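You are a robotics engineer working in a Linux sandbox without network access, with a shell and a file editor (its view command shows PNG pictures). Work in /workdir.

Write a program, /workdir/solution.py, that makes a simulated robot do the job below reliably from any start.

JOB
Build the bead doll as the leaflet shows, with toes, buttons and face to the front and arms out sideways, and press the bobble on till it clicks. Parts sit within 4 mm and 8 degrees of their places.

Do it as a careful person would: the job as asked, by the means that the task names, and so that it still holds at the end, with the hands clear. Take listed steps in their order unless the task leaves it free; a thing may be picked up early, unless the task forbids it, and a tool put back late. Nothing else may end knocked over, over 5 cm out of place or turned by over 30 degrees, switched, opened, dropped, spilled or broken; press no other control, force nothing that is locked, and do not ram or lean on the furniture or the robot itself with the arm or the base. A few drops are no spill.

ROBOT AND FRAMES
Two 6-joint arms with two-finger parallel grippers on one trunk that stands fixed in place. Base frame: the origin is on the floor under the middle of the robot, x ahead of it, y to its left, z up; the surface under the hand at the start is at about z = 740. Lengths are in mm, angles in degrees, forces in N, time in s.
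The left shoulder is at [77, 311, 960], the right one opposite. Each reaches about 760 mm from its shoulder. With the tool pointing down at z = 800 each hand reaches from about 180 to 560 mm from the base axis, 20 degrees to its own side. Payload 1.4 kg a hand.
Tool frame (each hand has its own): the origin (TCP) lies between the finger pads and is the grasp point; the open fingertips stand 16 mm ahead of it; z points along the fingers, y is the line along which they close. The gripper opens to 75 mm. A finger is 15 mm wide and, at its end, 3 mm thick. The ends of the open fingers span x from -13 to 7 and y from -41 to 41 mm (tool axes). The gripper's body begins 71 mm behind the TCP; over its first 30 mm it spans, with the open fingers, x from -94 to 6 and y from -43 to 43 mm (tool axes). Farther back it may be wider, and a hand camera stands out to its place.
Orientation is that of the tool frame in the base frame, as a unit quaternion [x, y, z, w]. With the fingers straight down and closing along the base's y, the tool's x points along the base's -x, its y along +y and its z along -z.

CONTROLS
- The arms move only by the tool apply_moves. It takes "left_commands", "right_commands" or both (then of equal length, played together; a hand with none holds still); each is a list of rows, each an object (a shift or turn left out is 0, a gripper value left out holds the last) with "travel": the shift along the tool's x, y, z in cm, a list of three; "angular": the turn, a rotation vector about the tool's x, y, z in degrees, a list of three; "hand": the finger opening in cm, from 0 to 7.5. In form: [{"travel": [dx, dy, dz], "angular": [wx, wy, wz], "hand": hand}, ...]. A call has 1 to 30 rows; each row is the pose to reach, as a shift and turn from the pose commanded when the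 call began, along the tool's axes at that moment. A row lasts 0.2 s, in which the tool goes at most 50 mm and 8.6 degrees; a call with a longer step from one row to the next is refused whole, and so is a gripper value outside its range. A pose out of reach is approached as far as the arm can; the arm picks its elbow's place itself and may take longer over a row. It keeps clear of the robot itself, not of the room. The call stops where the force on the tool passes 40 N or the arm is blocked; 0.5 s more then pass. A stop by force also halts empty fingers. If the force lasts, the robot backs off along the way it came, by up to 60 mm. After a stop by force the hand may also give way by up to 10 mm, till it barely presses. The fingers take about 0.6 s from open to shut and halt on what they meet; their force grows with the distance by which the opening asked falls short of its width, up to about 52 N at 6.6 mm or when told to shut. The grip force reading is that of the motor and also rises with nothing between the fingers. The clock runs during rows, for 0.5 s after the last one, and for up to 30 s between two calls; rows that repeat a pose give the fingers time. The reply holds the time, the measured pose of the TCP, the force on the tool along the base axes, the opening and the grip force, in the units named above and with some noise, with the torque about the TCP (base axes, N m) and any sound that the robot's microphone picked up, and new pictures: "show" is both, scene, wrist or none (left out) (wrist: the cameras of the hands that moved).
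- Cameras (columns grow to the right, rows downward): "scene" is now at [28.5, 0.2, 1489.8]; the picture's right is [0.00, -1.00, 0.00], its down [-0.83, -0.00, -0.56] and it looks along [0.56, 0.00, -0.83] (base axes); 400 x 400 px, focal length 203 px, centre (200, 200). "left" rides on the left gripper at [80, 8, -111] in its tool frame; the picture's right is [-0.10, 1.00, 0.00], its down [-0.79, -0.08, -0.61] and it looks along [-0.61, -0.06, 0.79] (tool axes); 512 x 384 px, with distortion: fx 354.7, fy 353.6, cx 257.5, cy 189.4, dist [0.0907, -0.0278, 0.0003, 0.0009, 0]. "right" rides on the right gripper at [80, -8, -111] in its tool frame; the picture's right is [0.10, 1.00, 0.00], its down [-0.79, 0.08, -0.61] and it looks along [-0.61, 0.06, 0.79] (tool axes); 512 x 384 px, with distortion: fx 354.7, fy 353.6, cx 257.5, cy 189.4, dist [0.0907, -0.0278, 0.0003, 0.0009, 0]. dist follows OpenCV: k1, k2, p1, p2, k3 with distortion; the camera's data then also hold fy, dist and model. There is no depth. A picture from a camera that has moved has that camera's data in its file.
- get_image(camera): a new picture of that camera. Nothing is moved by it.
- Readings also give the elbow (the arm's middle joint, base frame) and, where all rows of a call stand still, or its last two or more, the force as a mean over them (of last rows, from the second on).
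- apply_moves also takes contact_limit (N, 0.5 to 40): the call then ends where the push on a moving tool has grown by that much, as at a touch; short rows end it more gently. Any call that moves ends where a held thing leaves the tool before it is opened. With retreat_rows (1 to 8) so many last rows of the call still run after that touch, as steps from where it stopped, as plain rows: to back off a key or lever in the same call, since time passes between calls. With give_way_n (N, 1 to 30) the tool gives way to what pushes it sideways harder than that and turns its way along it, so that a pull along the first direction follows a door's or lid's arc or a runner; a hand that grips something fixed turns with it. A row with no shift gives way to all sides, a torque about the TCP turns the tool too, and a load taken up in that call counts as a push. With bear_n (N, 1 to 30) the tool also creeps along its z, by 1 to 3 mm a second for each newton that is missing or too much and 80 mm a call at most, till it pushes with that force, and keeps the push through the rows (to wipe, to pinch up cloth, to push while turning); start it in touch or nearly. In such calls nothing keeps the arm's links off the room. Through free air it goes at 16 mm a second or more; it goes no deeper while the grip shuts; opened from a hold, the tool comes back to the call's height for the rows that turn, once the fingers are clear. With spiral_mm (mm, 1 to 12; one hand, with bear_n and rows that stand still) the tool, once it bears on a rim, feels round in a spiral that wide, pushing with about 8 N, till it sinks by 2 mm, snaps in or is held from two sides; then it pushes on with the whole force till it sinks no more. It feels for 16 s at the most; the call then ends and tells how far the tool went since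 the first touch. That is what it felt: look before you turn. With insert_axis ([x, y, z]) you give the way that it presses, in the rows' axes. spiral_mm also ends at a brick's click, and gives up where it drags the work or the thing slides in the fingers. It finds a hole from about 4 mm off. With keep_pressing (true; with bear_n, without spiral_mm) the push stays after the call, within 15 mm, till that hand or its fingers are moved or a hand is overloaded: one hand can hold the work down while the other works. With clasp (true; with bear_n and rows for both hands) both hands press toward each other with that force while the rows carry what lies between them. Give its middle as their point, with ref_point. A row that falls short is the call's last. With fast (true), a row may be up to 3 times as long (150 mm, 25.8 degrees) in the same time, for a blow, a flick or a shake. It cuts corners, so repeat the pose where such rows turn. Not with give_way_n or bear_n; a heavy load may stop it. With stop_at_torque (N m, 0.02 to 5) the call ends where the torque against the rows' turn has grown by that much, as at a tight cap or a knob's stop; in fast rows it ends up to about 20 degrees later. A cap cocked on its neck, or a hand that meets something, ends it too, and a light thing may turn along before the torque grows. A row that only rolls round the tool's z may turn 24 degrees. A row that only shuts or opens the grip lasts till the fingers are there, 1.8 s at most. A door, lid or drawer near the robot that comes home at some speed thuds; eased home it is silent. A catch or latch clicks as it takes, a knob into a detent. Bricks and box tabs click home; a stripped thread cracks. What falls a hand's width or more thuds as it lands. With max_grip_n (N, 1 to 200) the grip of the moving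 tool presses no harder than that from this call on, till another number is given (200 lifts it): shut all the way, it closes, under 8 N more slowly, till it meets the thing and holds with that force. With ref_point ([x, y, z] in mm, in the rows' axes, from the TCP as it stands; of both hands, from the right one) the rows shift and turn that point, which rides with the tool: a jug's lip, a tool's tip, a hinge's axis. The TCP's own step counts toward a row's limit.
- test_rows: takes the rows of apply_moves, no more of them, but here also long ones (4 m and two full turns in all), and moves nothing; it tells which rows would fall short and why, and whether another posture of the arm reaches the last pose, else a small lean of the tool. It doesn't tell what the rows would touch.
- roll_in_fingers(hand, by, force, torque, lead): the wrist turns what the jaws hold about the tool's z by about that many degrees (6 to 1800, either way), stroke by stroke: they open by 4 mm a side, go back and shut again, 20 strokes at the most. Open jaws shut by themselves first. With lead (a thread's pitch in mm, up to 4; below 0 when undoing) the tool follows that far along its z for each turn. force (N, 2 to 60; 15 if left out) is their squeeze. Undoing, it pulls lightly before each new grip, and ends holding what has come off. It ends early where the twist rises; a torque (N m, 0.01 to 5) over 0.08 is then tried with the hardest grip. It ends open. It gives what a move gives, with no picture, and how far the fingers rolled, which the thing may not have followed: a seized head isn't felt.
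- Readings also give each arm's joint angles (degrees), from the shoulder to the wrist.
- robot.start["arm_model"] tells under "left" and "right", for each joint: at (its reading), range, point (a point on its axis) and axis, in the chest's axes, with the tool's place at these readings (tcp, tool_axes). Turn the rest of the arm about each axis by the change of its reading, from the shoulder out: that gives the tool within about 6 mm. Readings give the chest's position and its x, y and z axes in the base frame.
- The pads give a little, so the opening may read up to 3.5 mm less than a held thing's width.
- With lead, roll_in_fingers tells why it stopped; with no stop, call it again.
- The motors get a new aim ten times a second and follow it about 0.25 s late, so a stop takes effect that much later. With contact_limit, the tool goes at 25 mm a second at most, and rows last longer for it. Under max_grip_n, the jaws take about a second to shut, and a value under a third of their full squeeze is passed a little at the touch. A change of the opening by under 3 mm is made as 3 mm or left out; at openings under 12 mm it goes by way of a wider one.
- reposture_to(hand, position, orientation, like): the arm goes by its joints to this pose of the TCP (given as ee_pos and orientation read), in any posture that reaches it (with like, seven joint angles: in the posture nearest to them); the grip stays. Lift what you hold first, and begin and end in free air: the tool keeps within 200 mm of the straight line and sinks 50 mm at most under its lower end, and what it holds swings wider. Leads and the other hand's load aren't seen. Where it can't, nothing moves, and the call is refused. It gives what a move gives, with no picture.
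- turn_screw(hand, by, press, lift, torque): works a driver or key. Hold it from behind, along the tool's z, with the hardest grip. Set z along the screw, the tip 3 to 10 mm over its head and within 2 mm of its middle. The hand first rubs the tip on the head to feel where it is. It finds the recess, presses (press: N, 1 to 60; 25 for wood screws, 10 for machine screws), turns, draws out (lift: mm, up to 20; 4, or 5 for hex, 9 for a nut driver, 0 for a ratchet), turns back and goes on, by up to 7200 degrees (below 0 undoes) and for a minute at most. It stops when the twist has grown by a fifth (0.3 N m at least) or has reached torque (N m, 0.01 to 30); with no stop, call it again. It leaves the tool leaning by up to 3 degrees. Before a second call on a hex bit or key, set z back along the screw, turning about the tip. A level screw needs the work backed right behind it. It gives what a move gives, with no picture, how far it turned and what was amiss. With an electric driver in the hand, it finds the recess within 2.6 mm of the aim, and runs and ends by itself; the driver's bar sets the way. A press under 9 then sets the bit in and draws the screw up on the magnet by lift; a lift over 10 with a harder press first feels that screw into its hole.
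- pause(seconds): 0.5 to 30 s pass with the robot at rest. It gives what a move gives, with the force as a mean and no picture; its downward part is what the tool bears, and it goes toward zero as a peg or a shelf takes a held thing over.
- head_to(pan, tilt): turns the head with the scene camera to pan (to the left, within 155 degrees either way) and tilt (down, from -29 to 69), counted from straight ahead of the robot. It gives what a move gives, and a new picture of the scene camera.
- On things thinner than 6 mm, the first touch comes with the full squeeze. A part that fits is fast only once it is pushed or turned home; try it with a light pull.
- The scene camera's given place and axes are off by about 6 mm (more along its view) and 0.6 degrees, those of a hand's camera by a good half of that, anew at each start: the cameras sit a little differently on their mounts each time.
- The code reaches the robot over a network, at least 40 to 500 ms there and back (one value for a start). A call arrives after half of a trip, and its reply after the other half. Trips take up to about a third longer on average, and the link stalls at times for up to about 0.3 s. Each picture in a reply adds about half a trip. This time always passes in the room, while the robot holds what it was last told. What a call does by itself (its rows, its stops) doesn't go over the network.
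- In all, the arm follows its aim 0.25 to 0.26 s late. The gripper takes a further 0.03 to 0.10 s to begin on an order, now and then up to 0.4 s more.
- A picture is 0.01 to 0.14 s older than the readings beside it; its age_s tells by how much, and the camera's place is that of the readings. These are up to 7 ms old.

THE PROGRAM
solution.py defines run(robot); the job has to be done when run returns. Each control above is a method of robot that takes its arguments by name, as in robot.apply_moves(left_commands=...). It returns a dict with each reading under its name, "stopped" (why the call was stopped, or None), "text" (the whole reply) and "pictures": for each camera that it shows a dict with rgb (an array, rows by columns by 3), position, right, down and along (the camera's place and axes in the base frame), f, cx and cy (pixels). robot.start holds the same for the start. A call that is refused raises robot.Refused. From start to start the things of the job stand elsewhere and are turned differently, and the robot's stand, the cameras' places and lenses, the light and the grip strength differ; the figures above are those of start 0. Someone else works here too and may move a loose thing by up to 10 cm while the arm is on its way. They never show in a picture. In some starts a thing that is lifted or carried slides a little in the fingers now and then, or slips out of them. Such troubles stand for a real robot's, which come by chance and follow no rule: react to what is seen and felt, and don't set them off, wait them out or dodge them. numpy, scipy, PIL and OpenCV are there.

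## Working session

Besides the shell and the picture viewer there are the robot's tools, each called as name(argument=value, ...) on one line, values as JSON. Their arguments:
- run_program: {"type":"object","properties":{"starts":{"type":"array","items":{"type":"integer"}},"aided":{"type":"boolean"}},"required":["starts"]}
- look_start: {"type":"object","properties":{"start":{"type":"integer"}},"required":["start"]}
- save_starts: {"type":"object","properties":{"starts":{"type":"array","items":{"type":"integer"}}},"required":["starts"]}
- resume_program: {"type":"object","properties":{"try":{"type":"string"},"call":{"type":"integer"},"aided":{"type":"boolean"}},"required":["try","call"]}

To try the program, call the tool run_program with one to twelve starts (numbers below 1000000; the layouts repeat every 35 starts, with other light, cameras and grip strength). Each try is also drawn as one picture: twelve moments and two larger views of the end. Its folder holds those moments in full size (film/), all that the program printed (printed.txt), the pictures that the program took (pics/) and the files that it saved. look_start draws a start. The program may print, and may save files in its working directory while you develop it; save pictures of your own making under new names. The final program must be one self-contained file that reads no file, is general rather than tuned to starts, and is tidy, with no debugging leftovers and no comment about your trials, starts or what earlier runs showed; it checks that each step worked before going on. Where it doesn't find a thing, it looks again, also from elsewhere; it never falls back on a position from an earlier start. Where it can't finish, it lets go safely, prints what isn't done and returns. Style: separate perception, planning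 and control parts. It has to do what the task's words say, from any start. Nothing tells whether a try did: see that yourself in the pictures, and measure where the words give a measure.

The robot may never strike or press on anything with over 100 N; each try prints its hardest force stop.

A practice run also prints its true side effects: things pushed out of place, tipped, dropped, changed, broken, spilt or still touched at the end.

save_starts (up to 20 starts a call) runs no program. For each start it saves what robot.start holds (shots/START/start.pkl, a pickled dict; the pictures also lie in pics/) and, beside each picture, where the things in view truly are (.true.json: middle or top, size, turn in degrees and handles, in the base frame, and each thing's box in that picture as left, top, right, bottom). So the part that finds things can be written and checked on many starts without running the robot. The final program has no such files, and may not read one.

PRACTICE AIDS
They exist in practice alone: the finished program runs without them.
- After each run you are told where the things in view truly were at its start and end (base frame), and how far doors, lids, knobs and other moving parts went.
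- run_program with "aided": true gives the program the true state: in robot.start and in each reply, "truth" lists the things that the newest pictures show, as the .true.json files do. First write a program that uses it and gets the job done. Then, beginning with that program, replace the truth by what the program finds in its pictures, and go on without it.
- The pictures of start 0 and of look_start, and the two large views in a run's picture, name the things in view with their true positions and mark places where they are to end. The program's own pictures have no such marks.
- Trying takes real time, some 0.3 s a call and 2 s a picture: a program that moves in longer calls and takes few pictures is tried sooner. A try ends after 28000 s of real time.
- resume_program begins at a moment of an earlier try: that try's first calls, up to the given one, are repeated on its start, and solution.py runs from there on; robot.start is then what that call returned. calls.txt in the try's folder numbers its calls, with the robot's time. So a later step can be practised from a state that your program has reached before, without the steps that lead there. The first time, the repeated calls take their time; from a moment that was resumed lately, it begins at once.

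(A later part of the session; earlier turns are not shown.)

```bash
cd /workdir; cat src/world.py src/control.py
```

```text
from vision import *
# ---- begin
# ======================================================================================
# Perception, part 2: one Kalman filter for the errors of both arms and the poses of all parts
# ======================================================================================
def spread_of(across, upward, tilt, yaw):
    return np.diag([across, across, upward, tilt, tilt, yaw]) ** 2.0


def own_step(place):
    """The step of a pose along its own axes, for a shift of the room and a turn of it about the origin."""
    back = place[:3, :3].T
    return np.block([[back, -np.radians(back @ skew(place[:3, 3]))], [np.zeros((3, 3)), back]])


class Body:
    """A part. Its pose is in the room's frame, or in the tool's frame while a hand holds it."""

    seat, urgency, empty_grips, flipped_votes = None, 0.0, 0, np.zeros(90)  # DEV

    def __init__(self, kind, slot):
        self.kind, self.slot = kind, slot
        self.place = self.holder = None
        self.mounted = self.fallen = self.aloft = False
        self.width, self.lay, self.troubles = 0.0, np.eye(3), []
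        self.corrections = self.empty_grips = 0
        self.forget()

    def forget(self):
        self.faced, self.examined, self.sought = self.kind not in MARKED, False, False
        self.votes, self.flipped_votes = np.zeros((2, len(YAWS)))
        self.seen_from, self.misses, self.seat, self.urgency = [], 0, None, 0.0

    @property
    def solids(self):
        return SHAPES[self.kind] if self.faced else plain(self.kind)

    @property
    def front(self):
        """The likeliest turn from the part's frame to its front."""
        if self.faced:
            return 0.0
        return YAWS[np.where((YAWS % 180 == 0) | (self.kind != "bodice"), self.votes, -np.inf).argmax()]

    @property
    def confirmed(self):
        """Seen from places far enough apart to rule out a look-alike at another height."""
        return not self.misses and len(self.seen_from) > 1 and np.ptp(self.seen_from, axis=0).max() > 40


class Calibration:
    """Where the tool and the camera of one arm truly are, given its joint readings."""

    BASE, OFFSET, SCALE, SAG, MOUNT, LOCAL = (slice(6 * k, 6 * k + 6) for k in range(6))
    SPREAD = np.array([6, 6, 6, 0.5, 0.8, 0.5, 0.6, 0.8, 0.8, 3.2, 2.4, 2.6, *[0.007] * 6,
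                       0, 0.06, 0.1, 0.3, 0.5, 0.5, 2, 2, 4.5, 0.3, 0.3, 0.3, 0.07, 0.07, 0.1, 0.15, 0.15, 0.15])
    USUAL = np.array([20.0, 40.0, 70.0, 50.0, 90.0, 0.0])

    def __init__(self, start, side, first):
        self.chain = Chain(start, side)
        data = start["pictures"][side]
        axes = rotation(rotation_vector(np.c_[data["right"], data["down"], data["along"]]))
        self.nominal_mount = inverse(self.chain.tool) @ pose(data["position"], axes)
        self.values = np.zeros(len(self.SPREAD))
        self.values[4] = -1.0
        self.slot = slice(first, first + len(self.SPREAD))
        self.q, self.opening = self.chain.home, start[side + "_width"]

    @classmethod
    def covariance(cls):
        """An offset of the wrist's pitch turns the hand about the fingertips more than it shifts them."""
        factor = np.diag(cls.SPREAD)
        factor[0, 9] = 4.0 * cls.SPREAD[9]
        return factor @ factor.T

    def bend(self, q):
        v = self.values
        return v[self.OFFSET] + v[self.SCALE] * (q - self.USUAL) + v[self.SAG] * self.chain.load(q) + v[self.LOCAL]

    def base(self):
        pivot = pose(self.chain.base)
        return nudged(pivot, self.values[self.BASE]) @ inverse(pivot)

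    def mount(self):
        return nudged(self.nominal_mount, self.values[self.MOUNT])

    def tool(self, q=None):
        q = self.q if q is None else q
        return self.base() @ self.chain.pose(q + self.bend(q))

    def camera(self):
        return self.tool() @ self.mount()

    def posture(self, tools):
        """The joint readings at which the tool truly has these poses, and their room to the joints' limits."""
        q, room = self.chain.solve(inverse(self.base()) @ tools)
        near = np.minimum(room, self.chain.room(q) + 10) > 0
        q[near] -= self.bend(q[near] - self.bend(q[near]))
        return q, np.minimum(room, self.chain.room(q))

    def twists(self, camera):
        """How the tool, or the camera, moves in the room with each value: shift at the origin, and turn."""
        def about(points, axes):
            return np.hstack([np.radians(np.cross(points, axes)), axes]).T

        def free(frame):
            axes = frame[:3, :3].T
            return np.hstack([np.hstack([axes, np.zeros((3, 3))]).T, about(frame[:3, 3], axes)])

        base = self.base()
        _, points, axes = self.chain.forward(self.q + self.bend(self.q))
        joints = about(apply(base, points), axes @ base[:3, :3].T)
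        return np.hstack([free(base @ pose(self.chain.base)), joints, joints * (self.q - self.USUAL),
                          joints * self.chain.load(self.q), free(self.camera()) * camera, joints])


class World:
    FLOOR = np.diag([0.1, 0.1, 0.1, 0.4, 0.4, 0.4]) ** 2

    def __init__(self, start):
        size = len(Calibration.SPREAD)
        self.arms = {side: Calibration(start, side, k * size) for k, side in enumerate(SIDES)}
        self.covariance = np.kron(np.eye(2), Calibration.covariance())
        self.bodies = []

    def of_kind(self, kind):
        return [body for body in self.bodies if body.kind == kind]

    def held_by(self, side):
        return next((body for body in self.bodies if body.holder == side), None)

    def pose_of(self, body):
        return body.place if body.holder is None else self.arms[body.holder].tool() @ body.place

    def add(self, kind, place, spread):
        size = len(self.covariance)
        self.covariance = np.pad(self.covariance, (0, 6))
        self.bodies.append(Body(kind, slice(size, size + 6)))
        self.put(self.bodies[-1], place, spread)
        return self.bodies[-1]

    def put(self, body, place, spread, holder=None):
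        """Forget what was known of a part's pose. The spread is along the room's axes."""
        body.place, body.holder = place, holder
        self.covariance[body.slot] = self.covariance[:, body.slot] = 0
        self.loosen([body], spread)

    def remove(self, body):
        self.bodies.remove(body)
        keep = np.delete(np.arange(len(self.covariance)), body.slot)
        self.covariance = self.covariance[np.ix_(keep, keep)]
        for number, other in enumerate(self.bodies[::-1]):
            other.slot = slice(len(keep) - 6 * number - 6, len(keep) - 6 * number)

    def loosen(self, bodies, spread, frame=None):
        """Some parts may have moved as one, about the first one's origin or along the axes of a frame."""
        frame = pose(self.pose_of(bodies[0])[:3, 3]) if frame is None else frame
        slope = np.zeros((len(self.covariance), 6))
        for body in bodies:
            slope[body.slot] = own_step(inverse(frame) @ self.pose_of(body))
        self.covariance += slope @ spread @ slope.T

    def transfer(self, body, holder):
        """A hand takes a part, or lets it go, without moving it."""
        side, place = holder or body.holder, self.pose_of(body)
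        change = np.eye(len(self.covariance))
        change[body.slot, self.arms[side].slot] = (-1 if holder else 1) * own_step(place) @ self.arms[side].twists(False)
        self.covariance = change @ self.covariance @ change.T
        body.place, body.holder = inverse(self.arms[side].tool()) @ place if holder else place, holder

    def constrain(self, misfit, bodies, tolerances):
        """Take in that a function of these parts' poses is zero, within the tolerances."""
        now, slope = misfit(*[body.place for body in bodies]), np.zeros((len(tolerances), len(self.covariance)))
        for body in bodies:
            for column, step in enumerate(np.eye(6) * 0.01, body.slot.start):
                places = [nudged(other.place, step) if other is body else other.place for other in bodies]
                slope[:, column] = (misfit(*places) - now) / 0.01
        gain = np.linalg.solve(slope @ self.covariance @ slope.T + np.diag(tolerances) ** 2, slope @ self.covariance).T
        self.correct(-gain @ now)
        self.covariance -= gain @ (slope @ self.covariance)

    def correct(self, change):
        for arm in self.arms.values():
            arm.values += change[arm.slot]
        for body in self.bodies:
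            body.place = nudged(body.place, change[body.slot])

    def reframe(self, body, relative):
        """Move a part by a pose in its own frame, and keep what is known of its errors."""
        change = np.eye(len(self.covariance))
        change[body.slot, body.slot] = own_step(relative)
        body.place, self.covariance = body.place @ relative, change @ self.covariance @ change.T

    def spin(self, body, angle, doubt):
        """Turn a part's frame about its axis, to where its front has been found."""
        self.reframe(body, upright((0, 0, 0), angle))
        last = body.slot.stop - 1
        self.covariance[last] = self.covariance[:, last] = 0
        self.covariance[last, last] = doubt ** 2

    def move_arm(self, side, q, opening):
        """The arm is at a new posture: the part of its error that no model explains has changed a little."""
        arm = self.arms[side]
        kept = np.exp(-(np.linalg.norm(q - arm.q) / 35) ** 1.3)
        local = np.arange(len(self.covariance))[arm.slot][arm.LOCAL]
        arm.values[arm.LOCAL] *= kept
        self.covariance[local] *= kept
        self.covariance[:, local] *= kept
        self.covariance[local, local] += (1 - kept ** 2) * arm.SPREAD[arm.LOCAL] ** 2
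        arm.q, arm.opening = q, opening

    def slope(self, side, place, holder=None, slot=None):
        """How a pose seen by a camera changes with the state, as a step along its own axes."""
        to_own = own_step(place)
        slope = np.zeros((6, len(self.covariance)))
        slope[:, self.arms[side].slot] -= to_own @ self.arms[side].twists(True)
        if holder is not None:
            slope[:, self.arms[holder].slot] += to_own @ self.arms[holder].twists(False)
        if slot is not None:
            slope[:, slot] += np.eye(6)
        return slope

    def expect(self, side, body):
        """A part's pose in a camera's frame, and its slope. A body of None stands for that hand's fingers."""
        if body is None:
            place, slope = self.arms[side].tool(), self.slope(side, self.arms[side].tool(), side)
        else:
            place, slope = self.pose_of(body), self.slope(side, self.pose_of(body), body.holder, body.slot)
        return inverse(self.arms[side].camera()) @ place, slope

    def spread_seen(self, side, body):
        place, slope = self.expect(side, body)
        return place, slope @ self.covariance @ slope.T + self.FLOOR

    def surprise(self, side, body, fit):
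        """Squared Mahalanobis distance between a fit and what was expected."""
        place, spread = self.spread_seen(side, body)
        step = step_between(place, fit.place)
        return step @ np.linalg.solve(np.eye(6) + fit.information @ spread, fit.information @ step)

    def absorb(self, side, body, fit):
        """Update the state with a fit, relinearising once."""
        soften = np.linalg.inv(np.eye(6) + fit.information @ self.FLOOR)
        information, pull = soften @ fit.information, soften @ fit.pull
        done = np.zeros(len(self.covariance))
        for _ in range(2):
            place, slope = self.expect(side, body)
            gain = self.covariance @ slope.T @ np.linalg.inv(information @ slope @ self.covariance @ slope.T + np.eye(6))
            change = gain @ (pull + information @ (step_between(place, fit.linearised) + slope @ done)) - done
            done += change
            self.correct(change)
        self.covariance -= gain @ (information @ slope @ self.covariance)
        self.covariance = (self.covariance + self.covariance.T) / 2
from shapes import *
# ---- begin
# ======================================================================================
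# Control: moving an arm with soft, sticky joints. Poses here are as the motors read them.
# ======================================================================================
class Trouble(Exception):
    """A step did not go as planned; the caller may look again and retry."""


class Arm:
    # How far the command must lead a joint before it follows, going up and going down, and more for each N m of load.
    DRAG = np.array([[0.52, 0.43, 0.35, 0.5, 0.85, 0.8], [0.52, 0.66, 0.7, 0.6, 0.85, 0.8]])
    LOAD_DRAG = np.array([0.0, 0.105, 0.1, 0.5, 0.55, 0.0])
    # Scatter of the smallest step that each joint can make.
    SCATTER = np.array([0.08, 0.16, 0.2, 0.14, 0.1, 0.1])
    # Torque of each joint, in N m, for a degree by which the command leads it.
    STIFFNESS = np.array([1.4, 1.4, 1.4, 0.175, 0.175, 0.175])
    SUBSETS = [np.flatnonzero(pick) for pick in np.ndindex(*[2] * 6) if any(pick)]

    def __init__(self, robot, side):
        self.robot, self.side = robot, side
        self.chain = Chain(robot.start, side)
        self.drag, self.boost, self.heard = self.DRAG.copy(), np.zeros((2, 6)), ""
        self.read(robot.start)
        self.resynchronise()

    def read(self, reply):
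        """Take the joint angles from a reply, refined by the tool's pose, which is read more finely."""
        q = np.array(reply[self.side + "_joint angles"])[Chain.JOINTS]
        tool, slope = self.chain.pose(q), self.chain.jacobian(q)
        axes = Rotation.from_quat(reply[self.side + "_orientation"]).as_matrix()
        miss = np.r_[reply[self.side + "_ee_pos"] - tool[:3, 3], rotation_vector(axes @ tool[:3, :3].T), np.zeros(6)]
        noise = np.repeat([0.1, 0.12, 0.05, 0.05], 3)
        self.q = q + np.linalg.lstsq(np.vstack([slope, np.eye(6)]) / noise[:, None], miss / noise, rcond=None)[0]
        self.opening, self.reply = reply[self.side + "_width"], reply

    def rows(self, postures):
        steps = step_between(self.aim_pose, self.chain.pose(np.array(postures)))
        return [{"travel": list(step[:3] / 10), "angular": list(step[3:])} for step in steps]

    def spaced(self, postures, stride=40.0, twist=7.5):
        """The way through these postures, filled in so that no row is too long."""
        filled = []
        for a, b in zip(postures, postures[1:]):
            count = 1
            while True:
                way = np.linspace(a, b, count + 1)
                tools = self.chain.pose(way)
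                steps = step_between(tools[:-1], tools[1:])
                excess = max(np.linalg.norm(steps[:, :3], axis=1).max() / stride,
                             np.linalg.norm(steps[:, 3:], axis=1).max() / twist, np.abs(b - a).max() / count / 10)
                if excess <= 1:
                    break
                count = max(count + 1, int(count * excess))
            filled.extend(way[1:])
        return filled

    def send(self, postures, opening=None, **options):
        """Command these postures one after the other, and note the sounds that are heard."""
        postures = self.spaced([self.aim, *np.clip(postures, self.chain.low + 0.3, self.chain.high - 0.3)], 48, 8.3)
        for first in range(0, len(postures), 30):
            batch = postures[first:first + 30]
            rows = self.rows(batch)
            if opening is not None:
                rows = [dict(row, hand=float(np.clip(opening, 0, OPEN)) / 10) for row in rows]
            reply = self.robot.apply_moves(**{self.side + "_commands": rows}, **options)
            self.read(reply)
            self.aim, self.aim_pose = batch[-1], self.chain.pose(batch[-1])
            self.heard += str(reply.get("heard") or "")
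            if reply["stopped"] or "out of reach" in reply["text"]:
                self.resynchronise()
                if reply["stopped"] or np.abs(self.q - batch[-1]).max() > 4:
                    raise Trouble(f"the {self.side} arm was stopped: {reply['stopped'] or 'out of reach'}")
                return self.send(postures[first + 30:], opening, **options) if postures[first + 30:] else None

    def resynchronise(self):
        """At the start and after a stop the commanded pose is unknown: command the pose that is read."""
        position, orientation, joints = (self.reply[f"{self.side}_{key}"]
                                         for key in ("ee_pos", "orientation", "joint angles"))
        self.aim = self.q.copy()
        self.aim_pose = pose(position, Rotation.from_quat(orientation).as_matrix())
        try:
            self.read(self.robot.reposture_to(hand=self.side, position=position, orientation=orientation, like=joints))
        except self.robot.Refused:
            pass

    def slack(self, q):
        """The command under which the joints stay at q."""
        return q + (self.drag[0] - self.drag[1]) / 2

    def lead(self, q, motion):
        """The commands under which the joints pass q with that motion."""
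        drag = self.drag + self.boost + self.LOAD_DRAG * np.abs(self.chain.load(q))[:, None]
        share = np.clip(np.abs(motion) / 0.03, 0, 1)
        return self.slack(q) * (1 - share) + share * (q + np.where(motion > 0, drag[:, 0], -drag[:, 1]))

    def follow(self, way, stride=40.0, opening=None, **options):
        """Go through the postures, leading each joint by its friction, and relax at the end."""
        way = np.array([self.q, *self.spaced([self.q, *way], stride, min(7.5, stride / 2))])
        way = np.insert(way, -1, (way[-2] + 2 * way[-1]) / 3, axis=0)
        rows, self.boost = self.lead(way[1:], np.diff(way, axis=0)), np.zeros((2, 6))
        self.send([*rows, self.slack(way[-1])], opening, **options)

    def twitch(self, change):
        """Move some joints a little, and learn from how far they went. One that sticks is led farther next time."""
        before, boost = self.q, self.boost
        self.follow([before + change], stride=3.0)
        for joint in np.flatnonzero(np.abs(change) > 0.05):
            way, wanted = (int(change[joint] < 0), joint), abs(change[joint])
            short = wanted - (self.q - before)[joint] * np.sign(change[joint])
            if short > wanted - 0.12:
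                self.boost[way] = min(boost[way] + min(wanted, 0.35), 1.0)
            else:
                self.drag[way] += 0.25 * np.clip(short + boost[way], -0.4, 0.4)
        self.drag = np.clip(self.drag, self.DRAG - 0.5, self.DRAG + 0.7)

    def miss(self, goal, point):
        """Shift and turn that bring a point that rides with the tool to its place at the goal posture."""
        tool, target = self.chain.pose(self.q), self.chain.pose(goal)
        return np.r_[apply(target, point[None])[0] - apply(tool, point[None])[0],
                     rotation_vector(target[:3, :3] @ tool[:3, :3].T)]

    def step(self, goal, point, across, upward, angle):
        """One twitch towards the goal, with no more joints than are worth their scatter."""
        scale = 1 / np.array([across, across, upward, angle, angle, angle])
        miss = scale * self.miss(goal, point)
        slope = scale[:, None] * self.chain.jacobian((self.q + goal) / 2, apply(self.chain.pose((self.q + goal) / 2), point[None])[0])
        best, change = np.inf, np.zeros(6)
        for joints in self.SUBSETS:
            steps = np.linalg.lstsq(slope[:, joints], miss, rcond=None)[0]
            left = miss - slope[:, joints] @ steps
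            cost = left @ left + ((slope[:, joints] * self.SCATTER[joints]) ** 2).sum()
            if cost < best:
                best, change = cost, np.zeros(6)
                change[joints] = steps
        self.twitch(change)

    def settle(self, goal, point, across, upward, angle, tries=12):
        """Twitch until the point is at its place within the tolerances; return the miss as a share of them."""
        for attempt in range(tries + 1):
            miss = self.miss(goal, point)
            worst = max(np.hypot(*miss[:2]) / across, abs(miss[2]) / upward, np.linalg.norm(miss[3:]) / angle)
            if worst < 1 + 0.04 * attempt or attempt == tries:
                return worst
            self.step(goal, point, across, upward, angle)

    def wiggle(self, goal, radius):
        """Go round a posture in small level circles, which lets a hole slide down the tip of a peg."""
        circles = shifted(self.chain.pose(goal), radius * turn(Z, np.arange(0.0, 720.0, 40.0))[:, :, 0])
        self.follow([*self.chain.solve(circles)[0], goal])

    def press(self, point, most, sound):
        """Push a point that rides with the tool straight down, harder and harder, until that sound is heard.
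        Each joint is led by just the torque that the push needs, for the soft wrist would otherwise swing aside."""
        start, trim = self.chain.pose(self.q), np.zeros(6)
        first = apply(start, point[None])[0]
        for force in np.arange(0.0, most, 1.5):
            moved = apply(self.chain.pose(self.q), point[None])[0] - first
            if sound in self.heard or np.hypot(*moved[:2]) > 6 or moved[2] < -14:
                break
            slope, goal = self.chain.jacobian(self.q, first + moved), self.chain.solve(shifted(start, Z * moved[2]))[0]
            trim += 0.7 * (goal - self.q)
            sinking = np.linalg.solve(slope, np.r_[-Z, 0, 0, 0])
            command = self.lead(goal[None], sinking[None])[0] - force * np.degrees(slope[2]) / 1000 / self.STIFFNESS + trim
            self.send([*np.linspace(self.aim, command, 4)[1:], command, command])
        self.send(np.linspace(self.aim, self.slack(self.q), 8)[1:])

    def set_fingers(self, opening, force=None):
        options = {} if force is None else {"max_grip_n": force}
        self.send([self.aim] * 3, opening, **options)

    def picture(self):
        self.send([self.aim], show="wrist")
        return self.reply["pictures"][self.side]
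```

```bash
cd /workdir; cat src/geometry.py src/shapes.py
```

```text
import numpy as np
from scipy.spatial.transform import Rotation
# ---- begin
# ======================================================================================
# Geometry: poses are 4 x 4 matrices, lengths in mm, angles in degrees
# ======================================================================================
X, Y, Z = np.eye(3)
SIDES = ("left", "right")


def opposite(side):
    return SIDES[side == SIDES[0]]


def unit(v):
    return v / np.linalg.norm(v, axis=-1, keepdims=True)


def wrap(angle):
    return (angle + 180.0) % 360.0 - 180.0


def skew(v):
    return np.cross(np.eye(3), np.asarray(v, float)[..., None, :])


def turn(axis, angle):
    """Rotation matrices about one unit axis."""
    k = skew(axis)
    a = np.radians(angle)[..., None, None]
    return np.eye(3) + np.sin(a) * k + (1 - np.cos(a)) * (k @ k)


def rotation(vector):
    return Rotation.from_rotvec(np.array(vector, float), degrees=True).as_matrix()


def rotation_vector(matrix):
    return Rotation.from_matrix(matrix).as_rotvec(degrees=True)


def pose(position=(0, 0, 0), axes=np.eye(3)):
    position, axes = np.asarray(position, float), np.asarray(axes, float)
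    out = np.zeros(np.broadcast_shapes(position.shape[:-1], axes.shape[:-2]) + (4, 4))
    out[..., :3, :3], out[..., :3, 3], out[..., 3, 3] = axes, position, 1
    return out


def inverse(t):
    axes = np.swapaxes(t[..., :3, :3], -1, -2)
    return pose(-(axes @ t[..., :3, 3:])[..., 0], axes)


def apply(t, points):
    return points @ np.swapaxes(t[..., :3, :3], -1, -2) + t[..., None, :3, 3]


def shifted(t, shift):
    return pose(t[..., :3, 3] + shift, t[..., :3, :3])


def nudged(t, step):
    """The pose after a shift and a turn, both along its own axes."""
    return t @ pose(step[..., :3], rotation(step[..., 3:]))


def step_between(a, b):
    """The inverse of nudged."""
    d = inverse(a) @ b
    return np.concatenate([d[..., :3, 3], rotation_vector(d[..., :3, :3])], -1)


def upright(position, yaw=0.0):
    return pose(position, turn(Z, yaw))


def yaw_of(t):
    return np.degrees(np.arctan2(t[..., 1, 0] - t[..., 0, 1], t[..., 0, 0] + t[..., 1, 1]))


def tilt_of(t):
    return np.degrees(np.arccos(np.clip(t[..., 2, 2], -1, 1)))


def bearing(v):
    return np.degrees(np.arctan2(v[..., 1], v[..., 0]))


def tool_axes(heading, pitch):
    """Fingers down, swung forward by pitch, with the hand's camera looking along heading."""
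    return turn(Z, heading) @ turn(Y, 180.0 - np.asarray(pitch, float))


def signed_angle(a, b, axis):
    return np.degrees(np.arctan2(np.cross(a, b) @ axis, (a * b).sum(-1) - (a @ axis) * (b @ axis)))


class Chain:
    """Kinematics of one arm, for many postures at once."""

    JOINTS = [0, 1, 3, 4, 5, 6]
    MASSES = np.array([1.3, 1.0, 0.45, 0.4, 0.7])

    def __init__(self, start, side):
        model = start["arm_model"][side]
        chest = pose(start["chest position"], np.transpose(start["chest axes"]))
        self.home = np.array(model["at"])[self.JOINTS]
        self.low, self.high = np.array(model["range"])[self.JOINTS].T
        self.points = apply(chest, np.array(model["point"])[self.JOINTS])
        self.axes = unit(np.array(model["axis"])[self.JOINTS] @ chest[:3, :3].T)
        self.tool = chest @ pose(model["tcp"], rotation(rotation_vector(np.transpose(model["tool_axes"]))))
        self.base = self.points[0]
        # An elbow that is nearly straight may fold the wrong way.
        self.low[2] = self.home[2] - signed_angle(*np.diff(self.points[1:4], axis=0), self.axes[1]) + 9
        self.wrist = self.points[5] + self.axes[5] * ((self.points[4] - self.points[5]) @ self.axes[5])

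    def forward(self, q):
        """The tool's pose, and a point on each joint's axis and its direction."""
        q = np.asarray(q, float)
        frame, points, axes = np.eye(4), [], []
        for i, (point, axis) in enumerate(zip(self.points, self.axes)):
            r = turn(axis, q[..., i] - self.home[i])
            frame = frame @ pose(point - r @ point, r)
            points.append(frame[..., :3, :3] @ point + frame[..., :3, 3])
            axes.append(frame[..., :3, :3] @ axis)
        return frame @ self.tool, np.stack(points, -2), np.stack(axes, -2)

    def pose(self, q):
        return self.forward(q)[0]

    def jacobian(self, q, point=None):
        """Shift of a point that rides with the tool, and turn of the tool, for a degree of each joint."""
        tool, points, axes = self.forward(q)
        point = tool[:3, 3] if point is None else point
        return np.vstack([np.radians(np.cross(axes, point - points)).T, axes.T])

    def load(self, q):
        """Rough torque of the arm's own weight on each joint."""
        tool, points, axes = self.forward(q)
        centres = np.concatenate([(points[..., 1:3, :] + points[..., 2:4, :]) / 2, points[..., 4:, :],
                                  apply(tool, np.array([[-45.0, 0, -85]]))], -2)
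        carried = np.triu(np.tile(self.MASSES, (6, 1)), -1)
        moments = carried @ centres - carried.sum(1)[:, None] * points
        return 0.00981 * (axes[..., 1] * moments[..., 0] - axes[..., 0] * moments[..., 1])

    def solve(self, tool):
        """Joint angles for tool poses, and by how many degrees the elbow is from being stretched out."""
        yaw_axis, pitch_axis, swing_axis, roll_axis = self.axes[[0, 1, 4, 5]]
        motion = tool @ inverse(self.tool)
        wrist = motion[..., :3, :3] @ self.wrist + motion[..., :3, 3]
        yaw = signed_angle(self.wrist - self.base, wrist - self.base, yaw_axis)
        back = turn(yaw_axis, -yaw)
        rest = back @ motion[..., :3, :3]
        pointing = rest @ roll_axis
        sense = np.sign(np.cross(swing_axis, roll_axis) @ pitch_axis)
        swing = sense * np.degrees(np.arcsin(np.clip(pointing @ pitch_axis, -1, 1)) - np.arcsin(roll_axis @ pitch_axis))
        pitch = signed_angle(roll_axis, pointing, pitch_axis)
        before_roll = turn(pitch_axis, pitch) @ turn(swing_axis, swing)
        roll = signed_angle(swing_axis, (np.swapaxes(before_roll, -1, -2) @ rest) @ swing_axis, roll_axis)
        reach = ((back @ (wrist - self.base)[..., None])[..., 0] + self.base - self.points[1]
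                 - turn(pitch_axis, pitch) @ (self.wrist - self.points[3]))
        upper, fore = self.points[2] - self.points[1], self.points[3] - self.points[2]
        cosine = ((reach ** 2).sum(-1) - upper @ upper - fore @ fore) / (2 * np.linalg.norm(upper) * np.linalg.norm(fore))
        bend = np.degrees(np.arccos(np.clip(cosine, -1, 1)))
        elbow = bend - signed_angle(upper, fore, pitch_axis)
        shoulder = signed_angle(upper + turn(pitch_axis, elbow) @ fore, reach, pitch_axis)
        q = self.home + np.stack([yaw, shoulder, elbow, pitch - shoulder - elbow, swing, roll], -1)
        middle = (self.low + self.high) / 2
        return middle + wrap(q - middle), np.where(np.abs(cosine) < 1, bend - 12, -90.0)

    def room(self, q):
        """By how many degrees the joints keep off their limits."""
        return np.minimum(q - self.low, self.high - q).min(-1)
from geometry import *
from functools import lru_cache
from collections import namedtuple
from scipy.spatial import ConvexHull
# ---- begin
# ======================================================================================
# Shapes: every part is a few convex solids. Its hole runs along z and its front faces -y.
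# ======================================================================================
TABLE = 740.0

# A paint is given against the table top, by how magenta, how warm and how bright it is (see log_colour),
# followed by the spread of each. Rivals are paints that are easily mistaken for it.
PAINTS = {
    "red": (0.5, 0.28, -0.6, 0.15, 0.13, 0.5), "auburn": (0.16, 0.32, -0.6, 0.075, 0.12, 0.45),
    "walnut": (0.08, -0.045, -0.85, 0.035, 0.085, 0.35), "white": (0.05, -0.14, 0.2, 0.028, 0.05, 0.45),
    "pink": (0.34, -0.05, 0.0, 0.095, 0.075, 0.42), "purple": (0.51, -0.36, -0.35, 0.125, 0.09, 0.45),
    "skin": (0.066, 0.025, 0.0, 0.025, 0.05, 0.38), "green": (-0.32, -0.28, -0.45, 0.12, 0.075, 0.45),
    "teal": (-0.27, -0.65, -0.45, 0.12, 0.17, 0.45), "yellow": (-0.36, 0.42, -0.2, 0.14, 0.15, 0.42),
    "beech": (-0.007, 0.05, -0.25, 0.04, 0.055, 0.4), "black": (0.04, -0.28, -1.4, 0.06, 0.14, 0.5),
    "hole": (0.1, -0.2, -1.5, 0.6, 0.6, 0.65), "rose": (0.3, 0.04, -0.2, 0.14, 0.1, 0.5),
    "limb": (0.066, 0.025, -0.1, 0.028, 0.05, 0.38), "hollow": (0.1, -0.2, -1.5, 0.6, 0.6, 0.65),
    "table": (0.0, 0.0, 0.0, 0.021, 0.04, 0.32),
}
RIVALS = {"purple": "pink", "pink": "purple", "red": "pink", "limb": "walnut"}
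PAINT_NAMES = list(PAINTS)
PAINT_TABLE = np.array(list(PAINTS.values()), np.float32)
BEVELS = unit(np.array([d for d in np.ndindex(3, 3, 3) if d != (1, 1, 1)]) - 1.0)


class Solid:
    """A convex solid of one paint. A mark is a small spot that shows which way a part faces."""

    def __init__(self, paint, corners, mark=False):
        self.paint, self.corners, self.mark = PAINT_NAMES.index(paint), np.asarray(corners, float), mark
        self.planes = np.unique(np.round(ConvexHull(self.corners).equations, 4), axis=0).astype(np.float32)
        self.centre = (self.corners.min(0) + self.corners.max(0)) / 2
        self.radius = np.linalg.norm(self.corners - self.centre, axis=1).max()

    def hit(self, origin, rays):
        """Distance along each ray to the solid, infinite where it misses."""
        found = np.full(len(rays), np.inf)
        offset = self.centre - origin
        near = np.flatnonzero(offset @ offset - (rays @ offset) ** 2 < self.radius ** 2)
        if len(near):
            slope = rays[near].astype(np.float32) @ self.planes[:, :3].T
            depth = -(self.planes[:, :3] @ origin + self.planes[:, 3]).astype(np.float32)
            with np.errstate(divide="ignore", invalid="ignore"):
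                crossing = depth / slope
            enter = np.where(slope < 0, crossing, 0).max(1)
            found[near] = np.where(enter < np.where(slope >= 0, crossing, np.inf).min(1), enter, np.inf)
        return found

    def skin(self, spacing):
        """Points strewn over the surface."""
        low, high = self.corners.min(0), self.corners.max(0)
        grid = np.stack(np.meshgrid(*[np.linspace(a, b, int((b - a) / spacing) + 2) for a, b in zip(low, high)]), -1)
        grid = grid.reshape(-1, 3)
        height = grid @ self.planes[:, :3].T + self.planes[:, 3]
        gap = height.max(1)
        points = (grid - gap[:, None] * self.planes[height.argmax(1), :3])[np.abs(gap) < 0.6 * spacing]
        return np.vstack([self.corners, points])


def lathe(profile, at=(0, 0, 0), sides=32, arc=None):
    a = np.radians(np.linspace(0, 360, sides, endpoint=False) if arc is None else np.linspace(*arc, sides))
    return np.vstack([np.c_[r * np.cos(a), r * np.sin(a), np.full(sides, z)] for r, z in profile]) + at


def ball(radius, at, low=-0.99, high=0.99, sides=24, rings=11):
    a = np.linspace(np.arcsin(low), np.arcsin(high), rings)
    return lathe(zip(np.cos(a), np.sin(a)), sides=sides) * radius + at


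def block(low, high):
    return np.array([np.where(pick, high, low) for pick in np.ndindex(2, 2, 2)], float)


def peg(radius, foot, top, x=0.0):
    return Solid("beech", lathe([(radius, foot), (radius, top - 3.5), (0.7, top)], (x, 0, 0), 16))


def hole(height, radius=3.4, x=0.0):
    return Solid("hole", lathe([(radius, height - 0.15), (radius, height + 0.15)], (x, 0, 0), 16))


def limb(a, b, radius):
    return Solid("limb", np.vstack([ball(radius, end, sides=12, rings=7) for end in (a, b)]))


def spot(paint, size, radius, angle, height):
    """A mark on a round part, at an angle from its front."""
    return Solid(paint, apply(upright((0, 0, height), angle), ball(size, (0, -radius, 0), sides=10, rings=5)), True)


def part_shapes():
    both = (-1, 1)
    petals = np.radians(np.arange(30, 390, 60))
    return {
        "plinth": [Solid("walnut", lathe([(54.8, 0), (54.8, 8.1)], sides=48)),
                   Solid("walnut", lathe([(50.1, 8.1), (50.1, 14.4), (48.7, 15.2)], sides=48)),
                   *[peg(2.9, 15.2, 85, 15 * s) for s in both]],
        "rest": [Solid("walnut", block((-64.3, -24.4, 0), (64.3, 24.4, 9))),
                 *[Solid("beech", lathe([(4.45, 9), (4.45, 51.4)], (26 * s, 0, 0), 16)) for s in both],
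                 *[peg(2.6, 51.4, 65, 26 * s) for s in both]],
        "shoe": [Solid("red", lathe([(10.2, 0), (10.2, 12.7), (8.7, 14.1)])),
                 Solid("red", ball((9.5, 12.2, 7.4), (0, -17.5, 3.8), low=-0.5)), hole(14.1, 3.6),
                 spot("yellow", (2.8, 2.8, 1.5), 18.4, 0, 11.7)],
        "stocking": [Solid("white", lathe([(9, 0), (9, 34.4), (8.4, 35)], sides=24)), hole(35), hole(0),
                     *[Solid("black", lathe([(9.1, z), (9.1, z + 3.4)], sides=24)) for z in (3.3, 11.3, 19.3, 27.3)]],
        "skirt": [Solid("teal", lathe([(28.75, 0), (28.75, 11.3), (19.9, 39), (16.7, 39.9)])), peg(2.9, 39.9, 175),
                  Solid("white", lathe([(29.05, 3.2), (29.05, 7.2)])),
                  *[spot("white", (2, 1.2, 2), 24.9 - 1.1 * np.cos(a), face + 11.3 * np.sin(a), 24 + 4.9 * np.cos(a))
                    for a in petals for face in (0, 180)]],
        "flounce": [Solid("pink", lathe([(24.85, 0), (24.85, 7.5), (15.2, 14.3), (11.4, 14.6)])), hole(14.6, 4)],
        "sash": [Solid("yellow", lathe([(14.2, 0), (14.2, 6.8), (12.7, 8.2)])), hole(8.2)],
        "bodice": [Solid("purple", lathe([(13.1, 0), (15.25, 14.6), (15.4, 32.3), (12.7, 35.2)])),
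                   Solid("purple", block((-31, -4.45, 13.8), (31, 4.45, 19.3))), hole(35.2),
                   *[peg(2.6, 19.3, 34.1, 27 * s) for s in both],
                   *[spot("white", 2.1, r, 0, z) for r, z in ((14, 8.8), (15, 17.7), (15, 26.6))]],
        "arm": [Solid("purple", ball(9.6, (0, 0, 7.4), -0.77, 0.77)), hole(14.8, 3.2), hole(0, 3.2),
                limb((11.1, 0, 5.3), (16.5, 0, -6.5), 4.2), limb((16.5, 0, -6.5), (20.5, 0, -30.8), 4.2),
                Solid("limb", ball(5.3, (20.6, 0, -32.5), sides=16, rings=7))],
        "ruff": [Solid("white", lathe([(18.9, 0), (20.6, 4.7), (19.2, 6.9)])), hole(6.9)],
        "head": [Solid("skin", ball(19, (0, 0, 15.8), -0.83, 0.84, 32, 13)), hole(31.7),
                 *[spot("black", (1.7, 1.3, 2.2), 18.4, 19 * s, 17.2) for s in both],
                 *[spot("rose", 1.9, 18.3, 32 * s, 12) for s in both], spot("red", (3, 1.2, 1.3), 17.6, 0, 9.3)],
        "wig": [Solid("auburn", lathe([(22.4, 18.2), (18.9, 27), (11.8, 33.3)])),
                Solid("auburn", lathe([(24, 0), (22.4, 18.2)], sides=22, arc=(-24, 204))), hole(33.3),
                Solid("hollow", block((-18.5, -10.3, -0.3), (18.5, -9.6, 18))),
                *[Solid("auburn", ball((2.7, 2.7, 9.6), (20.4 * s, -11.7, 9.1), sides=12, rings=7)) for s in both]],
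        "hat": [Solid("green", lathe([(27, 0), (27, 1.8), (14.5, 4)])),
                Solid("green", lathe([(14.5, 1.8), (14.5, 13.3), (12.4, 15.5)])),
                Solid("yellow", lathe([(15.1, 2), (15.1, 7.5)])), hole(15.5)],
        "bobble": [Solid("red", ball(9.7, (0, 0, 8.5), -0.875, 0.995, 32, 13))],
    }


SHAPES = part_shapes()

# How many there are of each kind, the paints of its bulk, and the turn after which it looks the same again
# (0: any). Kinds that are easily told apart come first.
Kind = namedtuple("Kind", "count paints period")
KINDS = {
    "skirt": Kind(1, ("teal",), 180), "hat": Kind(1, ("green", "yellow"), 0), "wig": Kind(1, ("auburn",), 360),
    "bodice": Kind(1, ("purple",), 360), "plinth": Kind(1, ("walnut",), 180), "flounce": Kind(1, ("pink",), 0),
    "sash": Kind(1, ("yellow",), 0), "shoe": Kind(2, ("red",), 360), "bobble": Kind(1, ("red",), 0),
    "ruff": Kind(1, ("white",), 0), "stocking": Kind(2, ("white", "black"), 0), "head": Kind(1, ("skin",), 360),
    "rest": Kind(1, ("walnut",), 180), "arm": Kind(2, ("purple", "limb"), 360),
}
MARKED = ("plinth", "skirt", "bodice", "head", "wig")
SHAPED = ("wig", "bodice", "shoe", "rest", "arm")
# Parts that may turn unnoticed: the radius up to which they are round, how far they may have turned, and the
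# agreement of the rest with a picture under which a turn is suspected.
Core = namedtuple("Core", "radius most suspect")
CORES = {"arm": Core(10.0, 48, -1.5), "shoe": Core(10.6, 180, -1.5), "bodice": Core(16.0, 84, -1.5),
         "wig": Core(8.0, 36, 5.0)}
UPSIDE_DOWN_HEAD = pose(31.7 * Z, turn(Y, 180.0))
YAWS = np.arange(0.0, 360.0, 4.0)
POST = 51.4
STAND = Solid("black", block((-100, -450, 0), (162, 450, 856)))


@lru_cache(None)
def bulk(kind):
    return [solid for solid in SHAPES[kind] if PAINT_NAMES[solid.paint] in KINDS[kind].paints and not solid.mark]


@lru_cache(None)
def plain(kind):
    """What can be fitted of a part while it is not known which way it faces."""
    return bulk(kind) if kind in ("plinth", "skirt") else [solid for solid in SHAPES[kind] if not solid.mark]


@lru_cache(None)
def middle_of(kind):
    return np.average([solid.centre for solid in bulk(kind)], axis=0,
                      weights=[ConvexHull(solid.corners).volume for solid in bulk(kind)])


@lru_cache(None)
def attitudes(kind):
    """The poses in which a part rests on a table at the origin, the usual one first."""
    found = [pose(Z * POST, turn(Y, 2.0)) if kind == "arm" else pose()]
    if kind in ("plinth", "rest", "bobble"):
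        return found
    planes = ConvexHull(np.vstack([solid.corners for solid in SHAPES[kind] if not solid.mark])).equations
    heights = -(planes[:, :3] @ middle_of(kind) + planes[:, 3])
    feet = middle_of(kind) + heights[:, None] * planes[:, :3]
    stable = (feet @ planes[:, :3].T + planes[:, 3]).max(1) < 0.1
    for plane in planes[stable][np.argsort(heights[stable])]:
        ups = np.array([place[2, :3] for place in found])
        if kind in SHAPED:
            apart = np.arccos(np.clip(ups @ -plane[:3], -1, 1))
        else:
            apart = np.abs(np.arccos(ups[:, 2]) - np.arccos(np.clip(-plane[2], -1, 1)))
        if apart.min() > 0.75 and -plane[3] < 50:
            axes = Rotation.align_vectors([Z], [-plane[:3]])[0].as_matrix()
            found.append(pose(-plane[3] * Z - axes @ middle_of(kind) * [1, 1, 0], axes))
    return found[:2] if kind == "stocking" else found


@lru_cache(None)
def skin_points(kind):
    spacing = 7.0 if kind in ("plinth", "rest") else 3.5
    points = np.vstack([solid.skin(spacing if solid.radius > 45 else 3.5) for solid in SHAPES[kind] if not solid.mark])
    return points[np.sort(np.unique(np.round(points / 3.0), axis=0, return_index=True)[1])]


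# The hand, in the tool's frame. A finger is given by sections: z, x from, x to, y from, y to.
OPEN = 75.0
FINGER = ((15.7, -6.0, 5.8, 0.0, 2.9), (-11.1, -29.5, 5.8, 0.75, 7.2), (-62.0, -76.0, 6.2, 4.15, 27.3))
CAMERA_BOX = {"left": (87.0, 8.0, -120.0), "right": (87.0, -8.0, -120.0)}


def finger_corners(lower, upper):
    return np.array([(x, y, section[0]) for section in (lower, upper) for x in section[1:3] for y in section[3:]])


@lru_cache(64)
def finger_shape(opening):
    return [Solid("black", (finger_corners(*FINGER[i:i + 2]) + Y * opening / 2) * [1, sign, 1])
            for sign in (-1, 1) for i in (0, 1)]


@lru_cache(64)
def palm_shape(opening):
    half = opening / 2 + 28
    return [Solid("black", block((-97, -half, -84), (9, half, -66))),
            Solid("black", lathe([(30, -200), (30, -84)], (-44, 0, 0), 12))]
```

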